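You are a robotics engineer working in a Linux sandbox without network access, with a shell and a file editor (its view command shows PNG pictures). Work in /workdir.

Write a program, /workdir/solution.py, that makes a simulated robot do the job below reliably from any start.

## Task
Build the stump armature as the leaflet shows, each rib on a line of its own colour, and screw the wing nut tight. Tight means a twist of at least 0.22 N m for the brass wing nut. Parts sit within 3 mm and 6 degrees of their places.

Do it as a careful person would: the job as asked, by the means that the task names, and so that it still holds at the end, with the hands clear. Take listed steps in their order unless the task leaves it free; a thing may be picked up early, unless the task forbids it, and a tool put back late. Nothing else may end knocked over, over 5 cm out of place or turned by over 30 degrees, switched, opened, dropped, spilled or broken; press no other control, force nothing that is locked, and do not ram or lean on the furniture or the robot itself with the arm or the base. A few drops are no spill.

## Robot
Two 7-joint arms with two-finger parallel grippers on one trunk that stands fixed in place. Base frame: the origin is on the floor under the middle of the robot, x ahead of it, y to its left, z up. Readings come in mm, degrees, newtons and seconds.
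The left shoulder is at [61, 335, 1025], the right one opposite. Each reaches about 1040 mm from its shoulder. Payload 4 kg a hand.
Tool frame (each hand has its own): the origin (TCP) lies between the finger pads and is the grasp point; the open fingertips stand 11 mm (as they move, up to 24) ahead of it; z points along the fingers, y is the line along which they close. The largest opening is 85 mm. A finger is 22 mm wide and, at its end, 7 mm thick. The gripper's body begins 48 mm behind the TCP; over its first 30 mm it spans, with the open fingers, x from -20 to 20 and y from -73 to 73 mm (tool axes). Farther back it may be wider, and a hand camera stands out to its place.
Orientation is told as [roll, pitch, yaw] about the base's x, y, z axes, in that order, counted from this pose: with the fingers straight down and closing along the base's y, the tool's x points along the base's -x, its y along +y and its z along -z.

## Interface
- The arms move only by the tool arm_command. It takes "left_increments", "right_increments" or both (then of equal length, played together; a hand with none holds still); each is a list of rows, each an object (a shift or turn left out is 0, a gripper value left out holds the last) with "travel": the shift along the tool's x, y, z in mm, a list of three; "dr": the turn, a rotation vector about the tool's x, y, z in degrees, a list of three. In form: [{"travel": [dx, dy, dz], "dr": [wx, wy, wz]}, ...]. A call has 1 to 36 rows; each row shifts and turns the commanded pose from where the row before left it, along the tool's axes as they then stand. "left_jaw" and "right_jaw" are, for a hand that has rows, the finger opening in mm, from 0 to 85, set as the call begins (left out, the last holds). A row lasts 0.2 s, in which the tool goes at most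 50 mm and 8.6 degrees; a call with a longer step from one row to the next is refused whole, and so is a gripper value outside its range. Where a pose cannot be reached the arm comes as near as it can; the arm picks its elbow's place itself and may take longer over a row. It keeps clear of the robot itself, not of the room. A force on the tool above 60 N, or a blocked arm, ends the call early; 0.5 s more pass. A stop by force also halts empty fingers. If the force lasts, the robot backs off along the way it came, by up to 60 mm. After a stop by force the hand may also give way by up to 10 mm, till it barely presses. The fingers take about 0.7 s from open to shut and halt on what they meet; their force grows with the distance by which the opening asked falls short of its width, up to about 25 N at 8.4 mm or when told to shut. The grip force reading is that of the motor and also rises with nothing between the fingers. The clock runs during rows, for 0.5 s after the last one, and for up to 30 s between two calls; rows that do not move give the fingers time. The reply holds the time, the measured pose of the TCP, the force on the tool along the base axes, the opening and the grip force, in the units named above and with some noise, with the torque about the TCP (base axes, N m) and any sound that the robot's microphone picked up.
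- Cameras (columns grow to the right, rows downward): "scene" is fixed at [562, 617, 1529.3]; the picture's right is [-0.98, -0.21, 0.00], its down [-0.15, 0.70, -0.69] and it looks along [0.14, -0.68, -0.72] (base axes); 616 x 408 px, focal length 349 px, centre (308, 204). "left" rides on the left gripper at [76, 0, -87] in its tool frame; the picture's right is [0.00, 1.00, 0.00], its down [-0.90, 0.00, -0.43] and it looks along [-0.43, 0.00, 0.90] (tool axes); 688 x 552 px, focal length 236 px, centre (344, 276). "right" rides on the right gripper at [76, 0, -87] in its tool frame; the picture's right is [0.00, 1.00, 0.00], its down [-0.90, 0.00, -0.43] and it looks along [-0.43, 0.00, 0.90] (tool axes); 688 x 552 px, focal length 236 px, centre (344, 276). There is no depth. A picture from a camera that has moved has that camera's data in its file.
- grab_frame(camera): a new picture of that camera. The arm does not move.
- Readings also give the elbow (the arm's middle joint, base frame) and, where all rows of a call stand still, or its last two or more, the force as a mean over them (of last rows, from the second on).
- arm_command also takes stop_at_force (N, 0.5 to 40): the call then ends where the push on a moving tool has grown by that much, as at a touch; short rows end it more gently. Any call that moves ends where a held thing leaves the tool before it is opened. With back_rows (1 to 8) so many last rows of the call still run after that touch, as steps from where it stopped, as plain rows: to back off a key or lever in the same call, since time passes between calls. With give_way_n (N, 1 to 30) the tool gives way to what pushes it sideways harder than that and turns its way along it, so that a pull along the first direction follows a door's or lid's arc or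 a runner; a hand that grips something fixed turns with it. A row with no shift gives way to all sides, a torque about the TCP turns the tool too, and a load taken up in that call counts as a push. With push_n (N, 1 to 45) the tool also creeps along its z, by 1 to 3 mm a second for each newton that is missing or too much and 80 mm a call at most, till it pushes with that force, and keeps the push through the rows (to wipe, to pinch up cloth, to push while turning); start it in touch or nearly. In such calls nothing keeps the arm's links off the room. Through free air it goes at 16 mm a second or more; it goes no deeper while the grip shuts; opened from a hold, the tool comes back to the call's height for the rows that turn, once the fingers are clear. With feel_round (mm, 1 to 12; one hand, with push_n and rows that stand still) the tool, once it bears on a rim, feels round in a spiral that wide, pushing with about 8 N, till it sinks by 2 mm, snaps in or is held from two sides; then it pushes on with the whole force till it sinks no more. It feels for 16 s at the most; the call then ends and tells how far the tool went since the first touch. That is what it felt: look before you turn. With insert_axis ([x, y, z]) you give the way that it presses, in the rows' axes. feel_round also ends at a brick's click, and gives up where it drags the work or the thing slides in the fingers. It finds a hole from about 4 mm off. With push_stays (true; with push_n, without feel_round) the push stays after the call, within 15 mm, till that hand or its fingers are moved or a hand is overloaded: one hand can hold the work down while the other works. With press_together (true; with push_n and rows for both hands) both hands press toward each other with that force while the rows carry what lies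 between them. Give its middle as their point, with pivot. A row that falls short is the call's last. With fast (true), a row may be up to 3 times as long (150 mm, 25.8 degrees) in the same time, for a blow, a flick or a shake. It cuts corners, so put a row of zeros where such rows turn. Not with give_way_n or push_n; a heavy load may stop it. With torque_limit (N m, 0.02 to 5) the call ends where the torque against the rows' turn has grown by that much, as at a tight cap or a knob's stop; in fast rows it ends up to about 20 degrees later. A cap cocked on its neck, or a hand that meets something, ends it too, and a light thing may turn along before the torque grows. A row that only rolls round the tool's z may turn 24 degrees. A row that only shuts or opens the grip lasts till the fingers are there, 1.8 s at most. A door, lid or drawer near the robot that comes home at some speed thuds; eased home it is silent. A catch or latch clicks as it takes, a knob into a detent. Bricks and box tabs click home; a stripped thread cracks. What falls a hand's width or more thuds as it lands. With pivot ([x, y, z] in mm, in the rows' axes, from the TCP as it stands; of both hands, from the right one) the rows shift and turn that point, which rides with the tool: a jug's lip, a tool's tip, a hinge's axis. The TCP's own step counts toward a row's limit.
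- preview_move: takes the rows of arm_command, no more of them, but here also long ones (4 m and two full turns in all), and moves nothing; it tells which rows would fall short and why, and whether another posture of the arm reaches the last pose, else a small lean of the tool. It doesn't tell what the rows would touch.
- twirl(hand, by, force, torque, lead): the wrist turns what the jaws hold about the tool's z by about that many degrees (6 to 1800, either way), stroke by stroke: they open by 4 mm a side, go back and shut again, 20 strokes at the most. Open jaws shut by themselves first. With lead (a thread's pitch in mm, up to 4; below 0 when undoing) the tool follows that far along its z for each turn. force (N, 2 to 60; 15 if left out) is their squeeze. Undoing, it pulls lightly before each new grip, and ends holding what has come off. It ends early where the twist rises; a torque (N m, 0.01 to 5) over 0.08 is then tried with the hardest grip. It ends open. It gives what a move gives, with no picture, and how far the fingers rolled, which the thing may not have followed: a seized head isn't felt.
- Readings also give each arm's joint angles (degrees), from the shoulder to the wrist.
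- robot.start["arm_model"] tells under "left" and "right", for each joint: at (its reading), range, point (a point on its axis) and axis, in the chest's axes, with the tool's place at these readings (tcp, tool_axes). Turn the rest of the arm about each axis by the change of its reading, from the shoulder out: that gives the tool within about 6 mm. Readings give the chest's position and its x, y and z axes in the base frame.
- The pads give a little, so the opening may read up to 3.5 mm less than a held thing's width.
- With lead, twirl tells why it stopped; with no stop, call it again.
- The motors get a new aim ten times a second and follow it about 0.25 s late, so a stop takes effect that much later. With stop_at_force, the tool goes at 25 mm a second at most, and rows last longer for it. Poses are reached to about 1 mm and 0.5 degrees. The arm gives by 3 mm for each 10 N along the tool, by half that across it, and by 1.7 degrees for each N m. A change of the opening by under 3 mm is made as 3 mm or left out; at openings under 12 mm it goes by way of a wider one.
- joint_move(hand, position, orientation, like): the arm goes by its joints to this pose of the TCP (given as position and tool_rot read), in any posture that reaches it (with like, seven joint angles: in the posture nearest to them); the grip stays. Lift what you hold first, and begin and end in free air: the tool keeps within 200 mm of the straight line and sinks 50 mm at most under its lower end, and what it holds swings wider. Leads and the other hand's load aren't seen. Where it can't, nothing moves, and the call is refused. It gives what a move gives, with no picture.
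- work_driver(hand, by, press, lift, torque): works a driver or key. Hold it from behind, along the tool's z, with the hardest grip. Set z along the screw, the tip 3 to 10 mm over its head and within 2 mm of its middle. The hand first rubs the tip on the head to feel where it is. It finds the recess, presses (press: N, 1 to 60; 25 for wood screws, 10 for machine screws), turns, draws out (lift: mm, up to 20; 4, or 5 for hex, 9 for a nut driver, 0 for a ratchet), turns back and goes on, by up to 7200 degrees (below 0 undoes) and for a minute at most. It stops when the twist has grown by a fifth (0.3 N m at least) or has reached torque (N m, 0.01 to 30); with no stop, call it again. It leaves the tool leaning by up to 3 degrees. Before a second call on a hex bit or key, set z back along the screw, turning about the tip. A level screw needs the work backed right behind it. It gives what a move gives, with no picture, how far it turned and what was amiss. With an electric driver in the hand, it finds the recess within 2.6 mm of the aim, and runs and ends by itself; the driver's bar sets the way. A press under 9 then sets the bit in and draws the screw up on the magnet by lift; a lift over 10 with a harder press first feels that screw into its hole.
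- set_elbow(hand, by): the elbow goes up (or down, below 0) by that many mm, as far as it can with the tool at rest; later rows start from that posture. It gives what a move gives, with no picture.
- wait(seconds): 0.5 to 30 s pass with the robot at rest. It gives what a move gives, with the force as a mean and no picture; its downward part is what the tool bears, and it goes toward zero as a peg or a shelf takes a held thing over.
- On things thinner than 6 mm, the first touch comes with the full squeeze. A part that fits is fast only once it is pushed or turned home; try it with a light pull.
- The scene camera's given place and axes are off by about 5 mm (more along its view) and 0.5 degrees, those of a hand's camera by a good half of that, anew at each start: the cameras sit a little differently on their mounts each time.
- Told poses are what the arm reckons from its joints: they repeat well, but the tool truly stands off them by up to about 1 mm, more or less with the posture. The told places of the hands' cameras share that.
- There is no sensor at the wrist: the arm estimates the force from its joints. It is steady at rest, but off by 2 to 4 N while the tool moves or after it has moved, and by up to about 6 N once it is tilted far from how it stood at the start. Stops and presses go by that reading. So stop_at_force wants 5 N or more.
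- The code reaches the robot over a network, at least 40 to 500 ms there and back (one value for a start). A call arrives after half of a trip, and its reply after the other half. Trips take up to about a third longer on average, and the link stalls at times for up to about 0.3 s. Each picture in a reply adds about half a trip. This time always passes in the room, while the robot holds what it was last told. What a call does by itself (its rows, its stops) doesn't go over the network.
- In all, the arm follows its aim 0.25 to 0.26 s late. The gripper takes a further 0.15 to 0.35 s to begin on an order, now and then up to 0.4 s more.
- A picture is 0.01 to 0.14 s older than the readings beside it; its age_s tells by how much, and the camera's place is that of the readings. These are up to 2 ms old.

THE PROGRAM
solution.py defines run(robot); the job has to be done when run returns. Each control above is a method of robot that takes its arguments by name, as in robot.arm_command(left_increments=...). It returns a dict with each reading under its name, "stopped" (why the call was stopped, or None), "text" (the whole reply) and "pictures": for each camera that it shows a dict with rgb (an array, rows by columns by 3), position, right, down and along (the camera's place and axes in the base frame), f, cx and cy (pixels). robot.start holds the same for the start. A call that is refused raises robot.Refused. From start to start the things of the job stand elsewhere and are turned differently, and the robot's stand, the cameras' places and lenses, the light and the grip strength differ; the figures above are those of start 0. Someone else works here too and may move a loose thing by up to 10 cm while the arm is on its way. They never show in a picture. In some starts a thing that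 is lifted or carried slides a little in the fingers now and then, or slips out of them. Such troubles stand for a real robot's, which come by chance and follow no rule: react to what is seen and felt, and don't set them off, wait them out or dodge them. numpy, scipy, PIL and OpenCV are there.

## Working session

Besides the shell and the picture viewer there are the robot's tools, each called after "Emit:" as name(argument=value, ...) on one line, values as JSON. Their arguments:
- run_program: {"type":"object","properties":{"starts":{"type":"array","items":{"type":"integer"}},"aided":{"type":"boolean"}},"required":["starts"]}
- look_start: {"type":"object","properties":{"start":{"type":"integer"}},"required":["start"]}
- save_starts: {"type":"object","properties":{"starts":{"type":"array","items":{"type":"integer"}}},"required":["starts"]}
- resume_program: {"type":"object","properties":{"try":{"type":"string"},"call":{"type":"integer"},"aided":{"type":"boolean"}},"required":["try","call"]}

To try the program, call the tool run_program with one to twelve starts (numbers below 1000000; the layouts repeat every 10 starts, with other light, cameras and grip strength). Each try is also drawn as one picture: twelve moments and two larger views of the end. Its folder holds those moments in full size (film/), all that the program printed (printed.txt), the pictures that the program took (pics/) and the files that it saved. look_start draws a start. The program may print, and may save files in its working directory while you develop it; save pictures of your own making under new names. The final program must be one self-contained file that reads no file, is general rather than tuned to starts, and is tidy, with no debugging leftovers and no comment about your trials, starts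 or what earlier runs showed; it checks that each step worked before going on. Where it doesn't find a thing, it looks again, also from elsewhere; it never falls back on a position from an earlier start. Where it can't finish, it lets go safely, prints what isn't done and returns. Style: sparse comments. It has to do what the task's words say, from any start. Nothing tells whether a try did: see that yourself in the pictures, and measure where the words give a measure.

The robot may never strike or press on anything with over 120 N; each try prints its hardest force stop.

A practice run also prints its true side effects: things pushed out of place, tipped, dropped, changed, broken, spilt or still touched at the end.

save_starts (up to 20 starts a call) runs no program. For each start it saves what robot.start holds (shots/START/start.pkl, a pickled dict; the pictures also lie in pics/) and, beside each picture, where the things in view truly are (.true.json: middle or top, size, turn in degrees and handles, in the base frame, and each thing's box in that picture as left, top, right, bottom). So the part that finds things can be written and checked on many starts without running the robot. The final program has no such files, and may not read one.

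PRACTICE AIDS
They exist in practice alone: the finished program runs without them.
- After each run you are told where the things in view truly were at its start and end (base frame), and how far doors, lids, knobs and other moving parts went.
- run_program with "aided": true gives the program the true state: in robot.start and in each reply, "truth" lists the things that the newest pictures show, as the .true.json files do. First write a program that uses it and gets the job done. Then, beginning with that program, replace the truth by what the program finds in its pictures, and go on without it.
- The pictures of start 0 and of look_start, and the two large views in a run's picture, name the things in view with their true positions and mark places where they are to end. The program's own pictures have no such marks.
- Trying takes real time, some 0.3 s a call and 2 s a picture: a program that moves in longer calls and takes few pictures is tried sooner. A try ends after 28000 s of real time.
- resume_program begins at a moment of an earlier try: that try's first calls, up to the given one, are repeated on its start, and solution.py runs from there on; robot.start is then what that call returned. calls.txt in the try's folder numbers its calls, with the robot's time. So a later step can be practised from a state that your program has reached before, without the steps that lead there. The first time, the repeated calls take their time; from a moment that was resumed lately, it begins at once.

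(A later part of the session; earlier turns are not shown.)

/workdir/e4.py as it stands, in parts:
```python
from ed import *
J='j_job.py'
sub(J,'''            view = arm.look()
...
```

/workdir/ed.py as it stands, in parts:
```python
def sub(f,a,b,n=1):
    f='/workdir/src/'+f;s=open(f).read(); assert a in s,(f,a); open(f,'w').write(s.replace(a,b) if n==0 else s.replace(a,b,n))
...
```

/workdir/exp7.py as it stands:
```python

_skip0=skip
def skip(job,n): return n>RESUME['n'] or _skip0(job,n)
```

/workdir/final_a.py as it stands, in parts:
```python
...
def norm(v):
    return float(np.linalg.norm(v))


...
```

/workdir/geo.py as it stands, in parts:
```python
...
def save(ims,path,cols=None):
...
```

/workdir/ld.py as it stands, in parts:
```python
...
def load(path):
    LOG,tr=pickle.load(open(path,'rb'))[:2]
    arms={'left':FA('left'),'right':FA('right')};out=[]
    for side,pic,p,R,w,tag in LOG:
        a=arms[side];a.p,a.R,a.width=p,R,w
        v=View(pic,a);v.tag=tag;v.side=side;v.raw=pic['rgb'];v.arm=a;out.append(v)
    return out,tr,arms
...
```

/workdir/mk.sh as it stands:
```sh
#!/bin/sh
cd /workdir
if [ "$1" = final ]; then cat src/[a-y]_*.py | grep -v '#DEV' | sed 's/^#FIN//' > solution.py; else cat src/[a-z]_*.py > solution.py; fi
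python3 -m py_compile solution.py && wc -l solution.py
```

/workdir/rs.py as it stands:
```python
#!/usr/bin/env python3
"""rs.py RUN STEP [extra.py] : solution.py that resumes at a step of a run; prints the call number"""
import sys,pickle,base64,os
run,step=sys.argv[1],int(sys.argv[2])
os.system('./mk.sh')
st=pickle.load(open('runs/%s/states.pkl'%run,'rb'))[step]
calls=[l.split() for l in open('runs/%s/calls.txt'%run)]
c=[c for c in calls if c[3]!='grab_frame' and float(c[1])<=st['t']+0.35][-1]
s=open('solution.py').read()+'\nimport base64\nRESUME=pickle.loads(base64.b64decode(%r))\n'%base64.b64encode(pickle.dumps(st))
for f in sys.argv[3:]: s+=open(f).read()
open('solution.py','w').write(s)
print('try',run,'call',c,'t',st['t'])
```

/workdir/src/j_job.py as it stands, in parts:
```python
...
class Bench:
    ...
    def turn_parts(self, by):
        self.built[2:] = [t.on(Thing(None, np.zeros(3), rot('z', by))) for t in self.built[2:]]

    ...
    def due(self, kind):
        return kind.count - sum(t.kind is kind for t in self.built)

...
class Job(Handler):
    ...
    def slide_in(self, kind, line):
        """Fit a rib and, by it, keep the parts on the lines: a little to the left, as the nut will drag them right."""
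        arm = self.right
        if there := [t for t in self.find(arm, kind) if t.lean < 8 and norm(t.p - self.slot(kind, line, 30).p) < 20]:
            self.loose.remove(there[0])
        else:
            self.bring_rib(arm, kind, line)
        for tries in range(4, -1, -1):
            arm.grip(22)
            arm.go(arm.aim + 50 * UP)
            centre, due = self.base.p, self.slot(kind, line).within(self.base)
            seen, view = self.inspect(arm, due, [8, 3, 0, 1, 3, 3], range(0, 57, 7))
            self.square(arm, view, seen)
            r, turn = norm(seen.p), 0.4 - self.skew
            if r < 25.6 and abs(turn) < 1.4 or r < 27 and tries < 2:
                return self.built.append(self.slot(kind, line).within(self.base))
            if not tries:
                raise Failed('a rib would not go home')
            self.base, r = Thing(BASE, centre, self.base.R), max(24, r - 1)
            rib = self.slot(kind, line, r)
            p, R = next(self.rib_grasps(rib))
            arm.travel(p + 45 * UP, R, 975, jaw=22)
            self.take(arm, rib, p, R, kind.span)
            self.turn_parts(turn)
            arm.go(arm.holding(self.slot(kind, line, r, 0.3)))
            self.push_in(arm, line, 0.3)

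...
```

View /workdir/runs/044_start102/film.png

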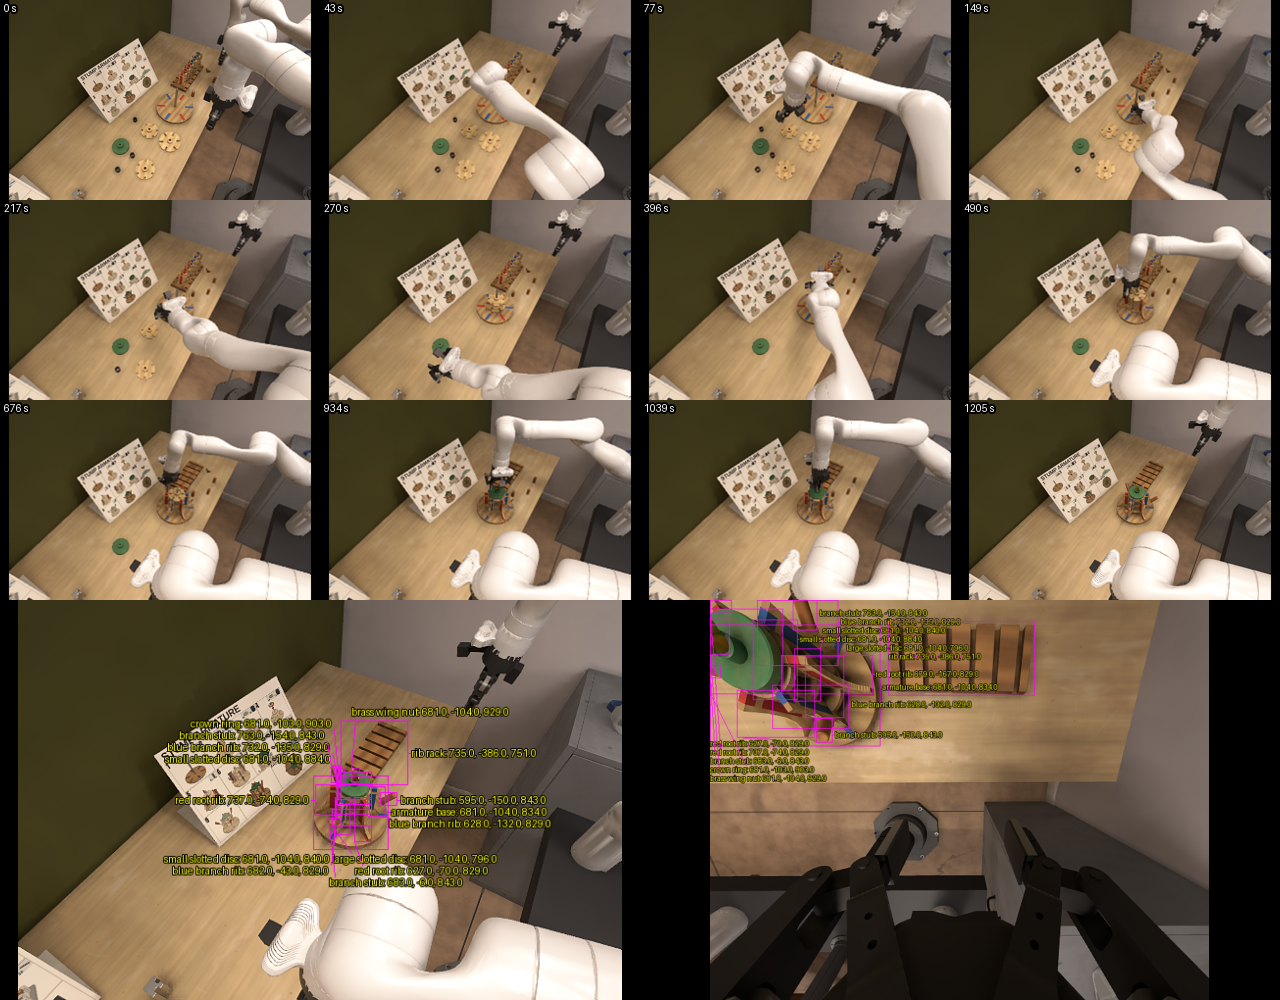

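```bash
cd /workdir && ls runs/044_start102/pics | tail -8; python - <<'EOF'
import numpy as np
E={100:((629,-106,-83),[(572,-79,156),(681,-69,36),(635,-169,-84)],[(624,-46,97),(580,-140,-144),(683,-131,-25)],[(619,-9),(550,-162),(717,-147)]),
101:((655,-108,-84),[(596,-84,158),(705,-69,37),(663,-170,-82)],[(647,-48,98),(606,-145,-142),(710,-131,-22)],[(642,-12),(577,-167),(744,-145)]),
102:((681,-104,-93),[(627,-70,149),(737,-74,29),(679,-167,-91)],[(682,-43,89),(628,-132,-152),(732,-135,-31)],[(683,-6),(595,-150),(763,-154)]),
103:((636,-103,-98),[(586,-64,142),(694,-80,22),(626,-166,-97)],[(644,-44,82),(579,-125,-158),(682,-141,-38)],[(649,-7),(545,-139),(711,-164)]),
104:((693,-113,-86),[(636,-85,155),(746,-79,34),(696,-176,-86)],[(689,-53,95),(642,-146,-146),(747,-141,-26)],[(686,-16),(612,-166),(780,-157)]),
105:((647,-116,-90),[(592,-84,150),(701,-85,30),(646,-180,-90)],[(647,-56,91),(594,-146,-150),(698,-147,-31)],[(562,-164),(646,-19),(729,-166)]),
106:((636,-107,-81),[(577,-85,160),(685,-67,40),(646,-170,-81)],[(626,-48,100),(590,-145,-140),(693,-128,-19)],[(619,-12),(728,-140),(562,-169)]),
107:((660,-98,-90),[(715,-67,30),(605,-65,150),(659,-161,-90)],[(661,-37,91),(607,-127,-150),(712,-129,-30)],[(575,-145),(660,0),(744,-147)]),
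108:((692,-126,-90),[(636,-94,150),(746,-95,30),(691,-189,-90)],[(691,-66,91),(639,-156,-149),(743,-157,-32)],[(691,-29),(774,-177),(608,-175)]),
109:((646,-99,-85),[(590,-72,155),(699,-64,35),(651,-162,-86)],[(642,-39,95),(597,-133,-144),(701,-125,-24)],[(640,-3),(567,-155),(735,-140)])}
for s,(b,R,B,S) in E.items():
    out=[]
    for L,r,o in((R,63,0),(B,60,60),(S,97.3,60)):
        d=[min(np.hypot(p[0]-b[0]-r*np.cos(a),p[1]-b[1]-r*np.sin(a)) for a in np.radians(b[2]+o+np.arange(3)*120)) for p in L]
        out.append(round(max(d),1))
    ang=max(abs((p[2]-b[2]-o+60)%120-60) for L,o in((R,0),(B,60)) for p in L)
    print(s,out,ang)
EOF
```

```text
579_right.json
579_right.png
583_right.json
583_right.png
588_right.json
588_right.png
596_right.json
596_right.png
100 [np.float64(2.6), np.float64(2.4), np.float64(3.4)] 2
101 [np.float64(2.2), np.float64(1.8), np.float64(2.9)] 2
102 [np.float64(1.4), np.float64(2.4), np.float64(3.2)] 2
103 [np.float64(1.4), np.float64(1.7), np.float64(2.0)] 1
104 [np.float64(1.5), np.float64(1.7), np.float64(1.4)] 1
105 [np.float64(1.4), np.float64(1.4), np.float64(2.6)] 1
106 [np.float64(0.8), np.float64(1.1), np.float64(2.2)] 2
107 [np.float64(1.6), np.float64(1.4), np.float64(1.8)] 1
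108 [np.float64(1.5), np.float64(1.4), np.float64(3.3)] 2
109 [np.float64(1.8), np.float64(1.3), np.float64(2.6)] 1
```

```bash
cd /workdir && for r in 034_start8{0,1,2,3,4,5} 042_start9{0,1,2,3}; do echo -n "$r: "; grep -E '^[0-9]+ (square|STEP (9|1[0-4])$)' runs/$r/log.txt | awk '/STEP/{printf " |";next}{printf " %s",$4; y=$5}END{print "   yaw",y}'; done; grep -E 'placed (red|blue)' runs/042_start91/log.txt | tail -6;  grep -E 'placed (red|blue)' runs/042_start90/log.txt | tail -6
```

```text
034_start80:  | -0.05 | 0.24 | 0.32 | 0.47 | 0.84 | 0.67   yaw 39.22
034_start81:  | 0.47 | 0.91 | 0.36 | 0.64 | 0.7 | 0.37   yaw 36.49
034_start82:  | -0.34 | -1.24 -0.62 | -0.91 | -1.28 0.02 | -0.18 | -0.31   yaw 27.08
034_start83:  | -0.3 | 0.19 | 0.44 | 0.43 | 0.36 | 0.14   yaw 22.12
034_start84:  | 0.1 | 0.07 | 0.92 | 0.04 | 0.43 | 0.76   yaw 34.5
034_start85:  | -0.22 | 0.26 | 0.09 | 0.76 | 0.82 | 0.48   yaw 30.4
042_start90:  | 0.14 | 0.61 | 0.5 | 0.95 | 0.82 | 0.63   yaw 39.01
042_start91:  | -0.16 | 0.13 | 0.82 | 0.31 | 0.36 | 1.18   yaw 36.66
042_start92:  | -0.38 | 0.04 | -0.07 | 0.07 | 0.11 | 0.22   yaw 27.38
042_start93:  | 0.78 | 0.93 | 0.06 | -0.04 | 0.04 | -0.57   yaw 23.15
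787 placed red rib [-0.5, -0.3, 0.0] [0.1, -0.1, 0.8] 0.82 tint 0.99
787 placed red rib [0.2, 0.2, 0.0] [0.1, 0.1, -0.3] 0.68 tint 0.79
787 placed red rib [-0.1, 0.0, 0.0] [0.1, -0.0, 0.2] 0.81 tint 0.98
787 placed blue rib [-0.4, -0.1, 0.0] [0.1, -0.0, 0.1] 0.8 tint 0.97
787 placed blue rib [0.0, -0.4, 0.0] [0.1, -0.0, -1.7] 0.74 tint 1.0
787 placed blue rib [-0.2, -0.2, 0.0] [0.2, 0.0, 0.9] 0.66 tint 0.84
888 placed red rib [-0.0, -0.2, 0.0] [-0.0, 0.1, 0.4] 0.85 tint 1.0
888 placed red rib [0.1, 0.1, 0.0] [-0.3, 0.1, -1.9] 0.81 tint 0.77
888 placed red rib [-0.0, 0.1, 0.0] [0.2, -0.1, 0.4] 0.89 tint 1.0
888 placed blue rib [-0.0, -0.5, 0.0] [0.1, 0.0, 0.5] 0.85 tint 1.0
888 placed blue rib [0.1, -0.8, 0.0] [-0.2, 0.1, 0.5] 0.93 tint 1.0
888 placed blue rib [-0.2, -0.1, 0.0] [0.1, -0.0, 0.6] 0.74 tint 0.86
```

```bash
cd /workdir && cat runs/044_start102/pics/579_right.json | head -30 | tr -d '\n ' | cut -c1-500; echo; python - <<'EOF'
import json,glob,os
for r,lo,hi in (('044_start102',0,130),('044_start103',0,200),('044_start106',250,330)):
    print(r)
    o=[]
    for f in sorted(glob.glob(f'runs/{r}/pics/*.json')):
        n=os.path.basename(f)
        if lo<=int(n[:3])<=hi and 'scene' not in n:
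            j=json.load(open(f)); o.append(n[:5]+str([round(v) for v in j['position']]).replace(' ',''))
    print(' '.join(o))
EOF
```

```text
{"position":[655.7,-110.3,1095.6],"right":[0.3472,-0.9378,0.0037],"down":[-0.9378,-0.3472,0.0091],"along":[-0.0073,-0.0066,-1.0],"f":236.3,"cx":344.0,"cy":276.0,"age_s":0.036}

044_start102
000_l[374,86,1180] 000_r[471,-369,1072] 007_r[620,-338,1098] 010_r[655,-151,1105] 012_r[610,-128,1101] 014_r[621,-78,1105] 021_l[679,220,1098] 024_l[667,-47,1106] 026_l[618,-58,1101] 028_l[614,-110,1105] 034_l[786,108,926] 042_l[750,107,1074] 045_l[823,4,1084] 047_l[869,150,1085] 050_l[763,185,955] 052_l[862,84,961] 055_l[894,238,960] 059_l[805,164,925] 065_l[647,78,1084] 067_l[650,-84,1080] 073_l[649,-83,901] 077_l[644,-79,900] 081_l[612,-58,1097] 085_l[547,89,935] 091_l[661,88,1094] 093_l[659,-66,1098] 103_l[612,-57,1096] 108_l[669,245,927] 114_l[646,77,1084] 116_l[647,-84,1079] 120_l[648,-83,945] 125_l[610,-58,1097] 130_l[670,94,935]
044_start103
000_l[367,121,1160] 000_r[369,-309,1142] 006_r[620,-340,1098] 009_r[606,-150,1105] 011_r[560,-129,1101] 013_r[570,-79,1106] 020_l[681,219,1097] 023_l[623,-48,1106] 025_l[574,-56,1102] 027_l[569,-106,1106] 033_l[700,152,926] 039_l[604,78,1085] 041_l[608,-84,1083] 050_l[569,-56,1097] 054_l[584,102,935] 061_l[598,60,1092] 063_l[600,-98,1096] 071_l[571,-54,1097] 077_l[668,234,926] 086_l[637,255,996] 088_l[755,161,995] 090_l[775,318,996] 093_l[652,303,996] 095_l[777,215,995] 097_l[785,373,995] 103_l[684,307,927] 109_l[604,79,1087] 111_l[605,-83,1085] 120_l[569,-55,1097] 123_l[732,123,935] 129_l[598,59,1094] 131_l[598,-100,1094] 138_l[568,-54,1096] 142_l[714,342,927] 147_l[605,79,1085] 149_l[606,-82,1085] 156_l[570,-55,1098] 161_l[576,248,935] 166_l[597,59,1093] 168_l[598,-100,1095] 175_l[569,-54,1097]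 181_r[613,-114,1096] 184_r[797,-320,1017] 191_r[510,-7,1021]
044_start106
255_r[516,-207,1022] 269_r[613,-115,1095] 272_r[789,-545,1017] 278_r[783,-157,1022] 288_r[613,-114,1096] 290_r[489,-162,1043] 296_l[568,-54,1095] 298_l[679,219,1098] 300_l[793,239,1115] 303_l[885,166,941] 308_l[604,76,1100] 310_l[606,-85,1101] 319_l[567,-57,1096] 324_r[613,-117,1096] 328_r[598,-362,911]
```

```bash
cd /workdir && ls runs/044_start106/pics | sed -n '/^32[0-9]/,/^36/p' | grep png | tr '\n' ' '; python - <<'EOF'
from PIL import Image, ImageDraw
import glob
def P(r,n): return glob.glob(f'/workdir/runs/044_start{r}/pics/{n:03d}_*.png')[0]
import os
fs=sorted(glob.glob('/workdir/runs/044_start106/pics/*.png'))
i=[k for k,f in enumerate(fs) if '328_' in f][0]
L=[P(102,34),P(102,50),P(102,59),P(103,77),P(103,88),P(103,103),fs[i],fs[i+1],fs[i+2]]
W=Image.new('RGB',(3*516,3*414))
for k,f in enumerate(L):
    im=Image.open(f).convert('RGB').resize((516,414)); ImageDraw.Draw(im).text((5,5),f[14:],fill='yellow'); W.paste(im,(k%3*516,k//3*414))
W.save('/workdir/v/a.jpg',quality=88)
EOF
```

```text
324_right.png 328_right.png 335_right.png 337_right.png 339_right.png 342_right.png 344_right.png 346_right.png 349_right.png 354_right.png 356_right.png 406_right.png 411_right.png 417_right.png 422_right.png 427_right.png 429_right.png 435_right.png 438_right.png 444_right.png 452_right.png 455_right.png 460_right.png 469_right.png 474_right.png 479_right.png 485_right.png 
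```

View /workdir/v/a.jpg

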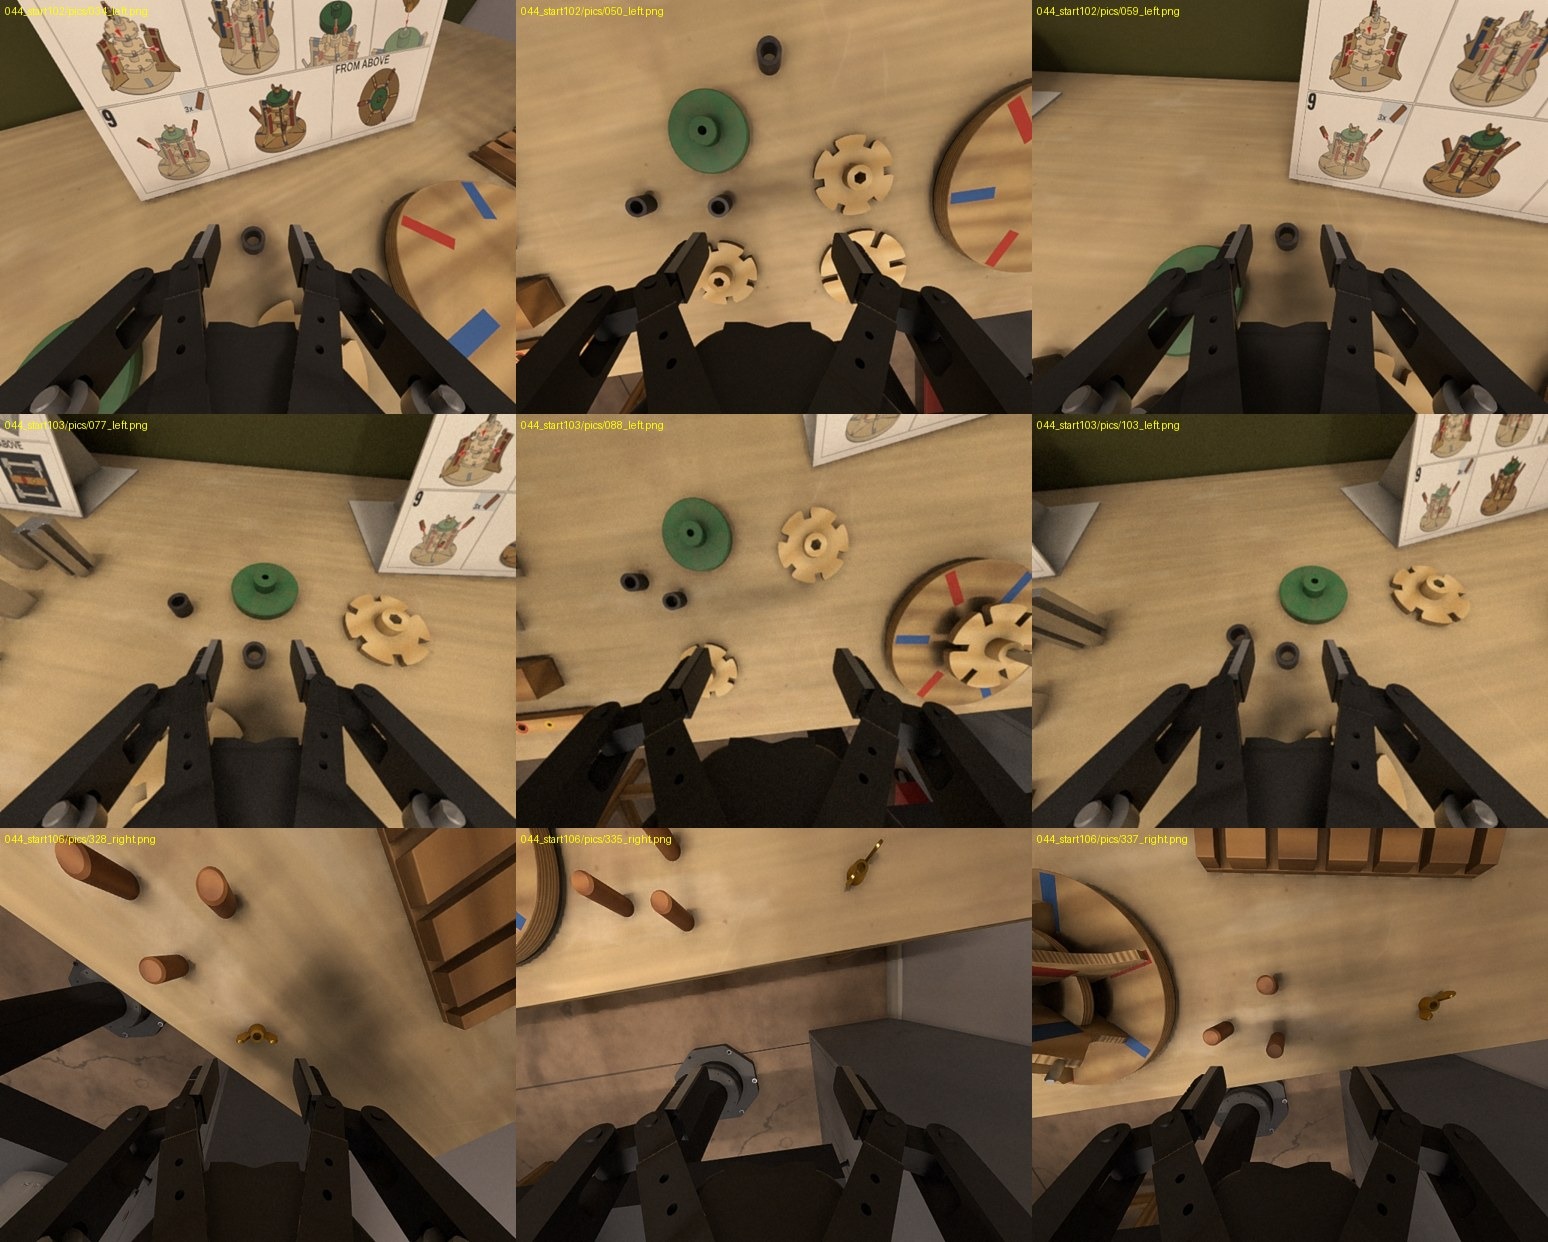

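```bash
cd /workdir && cp -r src src_044 && python - <<'EOF'
from ed import sub
sub('j_job.py','''            r, turn = norm(seen.p), 0.4 - self.skew
            if r < 25.6 and abs(turn) < 1.4 or r < 27 and tries < 2:''','''            r, turn = norm(seen.p), 0.25 - self.skew
            if r < 25.6 and abs(turn) < (1.4 if self.due(BLUE_RIB) > 1 else 0.65) or r < 27 and tries < 2:''')
sub('j_job.py','''            self.turn_parts(turn)
''','''            self.turn_parts(turn + np.clip(turn, -0.6, 0.6))  # The rib has some play in its slots.
''')
EOF
python rs.py 042_start91 14 exp7.py
```

```text
1842 solution.py
try 042_start91 call ['235', '471.2', 's', 'arm_command'] t 471.2
```

Emit:
resume_program(try="042_start91", call=235)

```text
start 91: the program ran to its end; ended at 515 s after 26 calls; force stops 0; side effects: none; picture: runs/045_start91/film.png
truly, at the start (base frame, mm): armature base middle [655.0, -108.0, 834.0], turned -84.0 degrees; large slotted disc middle [626.0, 96.0, 752.0], turned -92.0 degrees; spacer tube middle [674.0, 215.0, 750.0], turned -106.0 degrees; small slotted disc middle [578.0, 253.0, 752.0], turned -71.0 degrees; spacer tube middle [731.0, 220.0, 750.0], turned -98.0 degrees; small slotted disc middle [770.0, 108.0, 752.0], turned -69.0 degrees; spacer tube middle [618.0, 358.0, 750.0], turned -96.0 degrees; red root rib middle [769.0, -291.0, 811.0], turned -4.0 degrees; blue branch rib middle [756.0, -429.0, 811.0], turned -4.0 degrees; red root rib middle [765.0, -337.0, 811.0], turned -4.0 degrees; blue branch rib middle [752.0, -474.0, 811.0], turned -4.0 degrees; red root rib middle [762.0, -383.0, 811.0], turned -4.0 degrees; blue branch rib middle [749.0, -520.0, 811.0], turned -4.0 degrees;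 branch stub middle [582.0, -258.0, 762.0], turned -97.0 degrees; branch stub middle [632.0, -302.0, 762.0], turned -120.0 degrees; branch stub middle [662.0, -403.0, 762.0], turned -64.0 degrees
truly, at the end (base frame, mm): armature base middle [655.0, -108.0, 834.0], turned -84.0 degrees; large slotted disc middle [655.0, -108.0, 796.0], turned -143.0 degrees; small slotted disc middle [655.0, -108.0, 884.0], turned 157.0 degrees; small slotted disc middle [655.0, -108.0, 840.0], turned -143.0 degrees; red root rib middle [597.0, -83.0, 829.0], turned 157.0 degrees; blue branch rib middle [648.0, -49.0, 829.0], turned 97.0 degrees; red root rib middle [705.0, -71.0, 829.0], turned 37.0 degrees; blue branch rib middle [606.0, -144.0, 829.0], turned -143.0 degrees; red root rib middle [662.0, -171.0, 829.0], turned -84.0 degrees; blue branch rib middle [710.0, -132.0, 829.0], turned -23.0 degrees; branch stub middle [582.0, -258.0, 762.0], turned -97.0 degrees; branch stub middle [632.0, -302.0, 762.0], turned -120.0 degrees; branch stub middle [662.0, -403.0, 762.0], turned -64.0 degrees; crown ring middle [842.0, 274.0, 754.0], turned -89.0 degrees; brass wing nut middle [568.0, -405.0, 751.0], turned -52.0 degrees; vent pin middle [651.0, 545.0, 779.0], turned -90.0 degrees
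```

```bash
cd /workdir && grep -v -E ' (play|jump) ' runs/045_start91/log.txt | cut -c1-160 | tail -14
```

```text
0 STEP 14
0 fetch blue rib [713.7, -516.7, 746.0] -4.55 29.11
478 spot blue rib [713.7, -515.3, 746.0] -4.6 0.54 0.82
482 circle 0.0
486 sight [656.0, -108.5, 763.9] [0.8, -1.1, 0.0] 0.26 0.82
498 deck 0.84 in [23.3, -0.2, -0.8]
504 sight [655.2, -107.3, 764.0] [-0.8, 1.2, 0.1] -0.26 0.76
504 placed blue rib [-0.7, 1.1, 0.0] [0.5, 0.3, 1.3] 0.74 tint 0.97
507 sight [654.9, -107.3, 763.6] [-0.3, -0.0, -0.4] 0.29 0.78
507 square 0.21 0.13 36.61
```

```bash
cd /workdir && python rs.py 042_start91 14 exp7.py && sed -i 's/0.25 - self.skew/-1.0 - self.skew/' solution.py && grep -c -- '-1.0 - self.skew' solution.py
```

```text
1842 solution.py
try 042_start91 call ['235', '471.2', 's', 'arm_command'] t 471.2
1
```

Emit:
resume_program(try="042_start91", call=235)

```text
start 91: the program ran to its end; ended at 554 s after 52 calls; force stops 0; side effects: none; picture: runs/046_start91/film.png
truly, at the start (base frame, mm): armature base middle [655.0, -108.0, 834.0], turned -84.0 degrees; large slotted disc middle [626.0, 96.0, 752.0], turned -92.0 degrees; spacer tube middle [674.0, 215.0, 750.0], turned -106.0 degrees; small slotted disc middle [578.0, 253.0, 752.0], turned -71.0 degrees; spacer tube middle [731.0, 220.0, 750.0], turned -98.0 degrees; small slotted disc middle [770.0, 108.0, 752.0], turned -69.0 degrees; spacer tube middle [618.0, 358.0, 750.0], turned -96.0 degrees; red root rib middle [769.0, -291.0, 811.0], turned -4.0 degrees; blue branch rib middle [756.0, -429.0, 811.0], turned -4.0 degrees; red root rib middle [765.0, -337.0, 811.0], turned -4.0 degrees; blue branch rib middle [752.0, -474.0, 811.0], turned -4.0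 degrees; red root rib middle [762.0, -383.0, 811.0], turned -4.0 degrees; blue branch rib middle [749.0, -520.0, 811.0], turned -4.0 degrees; branch stub middle [582.0, -258.0, 762.0], turned -97.0 degrees; branch stub middle [632.0, -302.0, 762.0], turned -120.0 degrees; branch stub middle [662.0, -403.0, 762.0], turned -64.0 degrees
truly, at the end (base frame, mm): armature base middle [655.0, -108.0, 834.0], turned -84.0 degrees; large slotted disc middle [654.0, -108.0, 796.0], turned -144.0 degrees; small slotted disc middle [654.0, -108.0, 884.0], turned 155.0 degrees; small slotted disc middle [654.0, -108.0, 840.0], turned -145.0 degrees; red root rib middle [597.0, -83.0, 829.0], turned 157.0 degrees; blue branch rib middle [648.0, -48.0, 829.0], turned 97.0 degrees; red root rib middle [706.0, -71.0, 829.0], turned 37.0 degrees; blue branch rib middle [606.0, -144.0, 829.0], turned -144.0 degrees; red root rib middle [661.0, -171.0, 829.0], turned -84.0 degrees; blue branch rib middle [709.0, -133.0, 829.0], turned -25.0 degrees; branch stub middle [582.0, -258.0, 762.0], turned -97.0 degrees; branch stub middle [632.0, -302.0, 762.0], turned -120.0 degrees; branch stub middle [662.0, -403.0, 762.0], turned -64.0 degrees; crown ring middle [842.0, 274.0, 754.0], turned -89.0 degrees; brass wing nut middle [568.0, -405.0, 751.0], turned -52.0 degrees; vent pin middle [651.0, 545.0, 779.0], turned -90.0 degrees
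```

```bash
cd /workdir && cut -c1-175 runs/046_start91/log.txt | tail -40
```

```text
504 sight [654.4, -107.6, 763.9] [-1.2, 0.2, -0.1] -0.1 0.78
504 placed blue rib [-1.7, 1.1, 0.0] [0.4, 0.6, 1.1] 0.79 tint 0.97
506    r play [485.9, -171.0, 930.0] err [-0.6, 0.1, 0.0] [0.1, 0.2, 0.1] F [-4.3, -0.1, -2.7] T 0.01 w 70.5 [20, 13, 0, 126, -2, 11, 3]   
506 sight [654.6, -107.5, 763.7] [0.2, 0.1, -0.2] 0.3 0.78
506 square 0.09 0.26 36.51
511    r play [712.6, -132.3, 920.0] err [-0.2, 0.2, -0.2] [0.1, 0.2, 0.0] F [-1.1, 0.6, -0.6] T 0.06 w 22.0 [27, 51, 16, 52, -5, 69, -39]   
512    r play [712.6, -132.3, 905.0] err [0.1, 0.4, 0.5] [0.1, 0.2, 0.1] F [-1.8, -0.3, -2.5] T 0.22 w 22.0 [27, 52, 16, 53, -5, 67, -39]   
514    r play [712.6, -132.3, 875.0] err [-0.1, 0.3, -1.1] [0.0, 0.1, 0.1] F [-2.2, 1.5, -1.2] T 0.12 w 22.0 [27, 53, 16, 56, -5, 63, -39] {'stop_at_force': 8}  
515    r play [712.6, -132.3, 875.0] err [-0.3, -0.0, 0.2] [0.0, 0.1, 0.1] F [-1.1, -0.6, -1.0] T 0.08 w 9.2 [27, 53, 16, 56, -5, 63, -39]   
516    r play [711.2, -133.9, 875.6] err [0.3, 0.3, -0.0] [-0.1, -0.2, 0.1] F [-0.2, -0.2, -2.2] T 0.06 w 9.2 [27, 53, 16, 56, -5, 63, -41]   
517    r play [708.5, -132.6, 875.6] err [2.4, -1.9, -0.0] [0.0, -0.1, -0.2] F [3.8, -1.9, -2.3] T 0.08 w 8.8 [27, 53, 16, 57, -6, 63, -41] {'stop_at_force': 7}  
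517 deck 0.3 in [24.4, -0.4, -0.2]
518    r play [709.2, -132.9, 875.8] err [2.4, -2.4, -0.5] [-0.3, -0.6, -0.3] F [3.8, 1.0, -0.8] T -0.05 w 8.8 [25, 55, 15, 52, -7, 68, -40]   
520    r play [711.2, -134.9, 875.4] err [0.4, -0.3, -0.2] [-0.0, -0.1, -0.1] F [-1.2, 2.6, -0.7] T -0.05 w 22.0 [25, 55, 15, 52, -7, 68, -40]   
521    r play [711.2, -134.9, 925.4] err [-1.9, 1.0, 0.3] [0.4, 0.6, -0.0] F [-1.4, 1.4, -2.6] T 0.12 w 22.0 [24, 53, 15, 46, -7, 76, -40]   
524    r play [602.2, -127.8, 985.0] err [-0.1, -0.2, 0.4] [-0.1, -0.3, -0.0] F [-0.3, 1.2, -2.8] T 0.1 w 70.5 [21, 24, 2, 94, -1, 37, 1]   
524 sight [654.9, -107.4, 764.0] [-0.8, 0.5, 0.0] 1.02 0.75
524 placed blue rib [-1.1, 0.8, 0.0] [0.4, 0.3, 0.3] 0.73 tint 0.97
526    r play [486.4, -170.7, 930.0] err [0.0, 0.0, -0.1] [0.2, 0.3, 0.4] F [-1.8, 1.3, -2.1] T -0.07 w 70.5 [19, 13, -1, 126, -3, 12, 4]   
526 sight [654.8, -107.6, 763.3] [-0.1, -0.2, -0.7] 0.39 0.74
526 square -1.44 -0.12 36.48
531    r play [712.4, -132.7, 920.0] err [0.1, -0.3, 0.8] [0.3, 0.1, -0.1] F [-1.2, 0.1, -1.6] T 0.15 w 22.0 [27, 51, 16, 52, -5, 69, -40]   
532    r play [712.4, -132.7, 905.0] err [-0.1, -0.3, -0.4] [-0.3, 0.1, -0.0] F [-1.7, 0.7, -2.9] T -0.03 w 22.0 [27, 52, 16, 53, -5, 67, -40]   
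534    r play [712.4, -132.7, 875.0] err [0.1, 0.4, -0.3] [-0.1, 0.1, -0.0] F [-0.1, 1.3, -1.0] T 0.21 w 22.0 [27, 54, 16, 56, -5, 63, -40] {'stop_at_force': 8}  
535    r play [712.4, -132.7, 875.0] err [0.1, 0.0, 0.1] [-0.1, 0.1, -0.0] F [0.4, 2.3, -0.6] T 0.13 w 8.8 [27, 54, 16, 56, -5, 63, -40]   
536    r play [711.8, -134.2, 875.4] err [0.5, 0.3, -0.4] [0.1, -0.0, 0.2] F [-1.7, 1.9, -0.1] T 0.21 w 8.8 [27, 53, 16, 56, -6, 63, -41]   
537    r play [709.1, -132.9, 875.4] err [2.1, -1.7, -0.3] [0.0, -0.1, 0.0] F [2.5, 1.0, -0.5] T 0.22 w 8.8 [27, 53, 16, 57, -5, 63, -41] {'stop_at_force': 7}  
537 deck 0.3 in [23.8, -0.5, -0.4]
538    r play [709.9, -133.3, 875.5] err [2.1, -2.6, -0.1] [-0.2, -0.6, -0.4] F [2.3, -0.4, -2.3] T 0.33 w 8.8 [25, 55, 15, 52, -7, 68, -40]   
540    r play [711.7, -135.5, 875.4] err [0.3, -0.4, -0.1] [0.1, -0.1, -0.1] F [-1.5, 0.5, -2.3] T 0.26 w 22.0 [25, 55, 15, 52, -7, 68, -40]   
541    r play [711.7, -135.5, 925.4] err [-1.2, 1.2, 0.1] [0.2, 0.4, 0.3] F [0.2, 0.0, -2.5] T 0.19 w 22.0 [24, 53, 15, 46, -7, 76, -40]   
544    r play [602.2, -127.8, 985.0] err [-0.8, -0.4, 0.5] [0.1, -0.2, 0.1] F [-0.6, 0.5, -1.5] T -0.1 w 70.5 [21, 23, 1, 94, -1, 37, 1]   
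544 sight [654.3, -106.7, 764.0] [-1.3, 1.1, 0.1] 0.73 0.75
544 placed blue rib [-1.1, 0.8, 0.0] [0.4, 0.3, 0.6] 0.69 tint 0.97
546    r play [485.9, -170.3, 930.0] err [-0.3, 0.8, 0.7] [-0.2, 0.2, -0.1] F [-1.7, 1.8, -2.0] T -0.08 w 70.5 [21, 13, 0, 126, 0, 12, 0]   
546 sight [655.2, -107.3, 763.6] [0.8, -0.6, -0.4] 0.28 0.75
546 square -1.02 -0.56 36.47
550    r play [485.8, -169.9, 1060.0] err [0.7, 0.1, -0.6] [-0.1, 0.1, -0.1] F [0.0, 1.3, -1.6] T -0.01 w 70.5 [21, 1, 0, 110, 0, 38, 0]   
552    r play [493.1, -274.9, 1059.8] err [0.2, 0.3, 0.4] [0.0, 0.1, 0.0] F [-0.7, 0.2, -1.1] T 0.01 w 70.5 [10, -1, 10, 112, -15, 41, 30]   
554    r jump [500.0, -380.0, 1060.0] err [0.3, 0.0, -0.8] [0.2, -0.3, 0.0] F [0.3, 0.4, 0.7] T 0.04 w 70.5 [-7, 11, 1, 92, -2, 66, 8]   
```

```bash
cd /workdir && python - <<'EOF'
from ed import sub
sub('j_job.py','''0.25 - self.skew
            if r < 25.6 and abs(turn) < (1.4 if self.due(BLUE_RIB) > 1 else 0.65) or r < 27 and tries < 2:''','''0.2 - self.skew
            if r < 25.6 and abs(turn) < 0.85 or r < 27 and tries < 2:''')
EOF
./mk.sh final; diff final_a.py solution.py; cp solution.py final_b.py
```

```text
1753 solution.py
1568,1569c1568,1569
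<             r, turn = norm(seen.p), 0.4 - self.skew
<             if r < 25.6 and abs(turn) < 1.4 or r < 27 and tries < 2:
---
>             r, turn = norm(seen.p), 0.2 - self.skew
>             if r < 25.6 and abs(turn) < 0.85 or r < 27 and tries < 2:
1578c1578
<             self.turn_parts(turn)
---
>             self.turn_parts(turn + np.clip(turn, -0.6, 0.6))  # The rib has some play in its slots.
```

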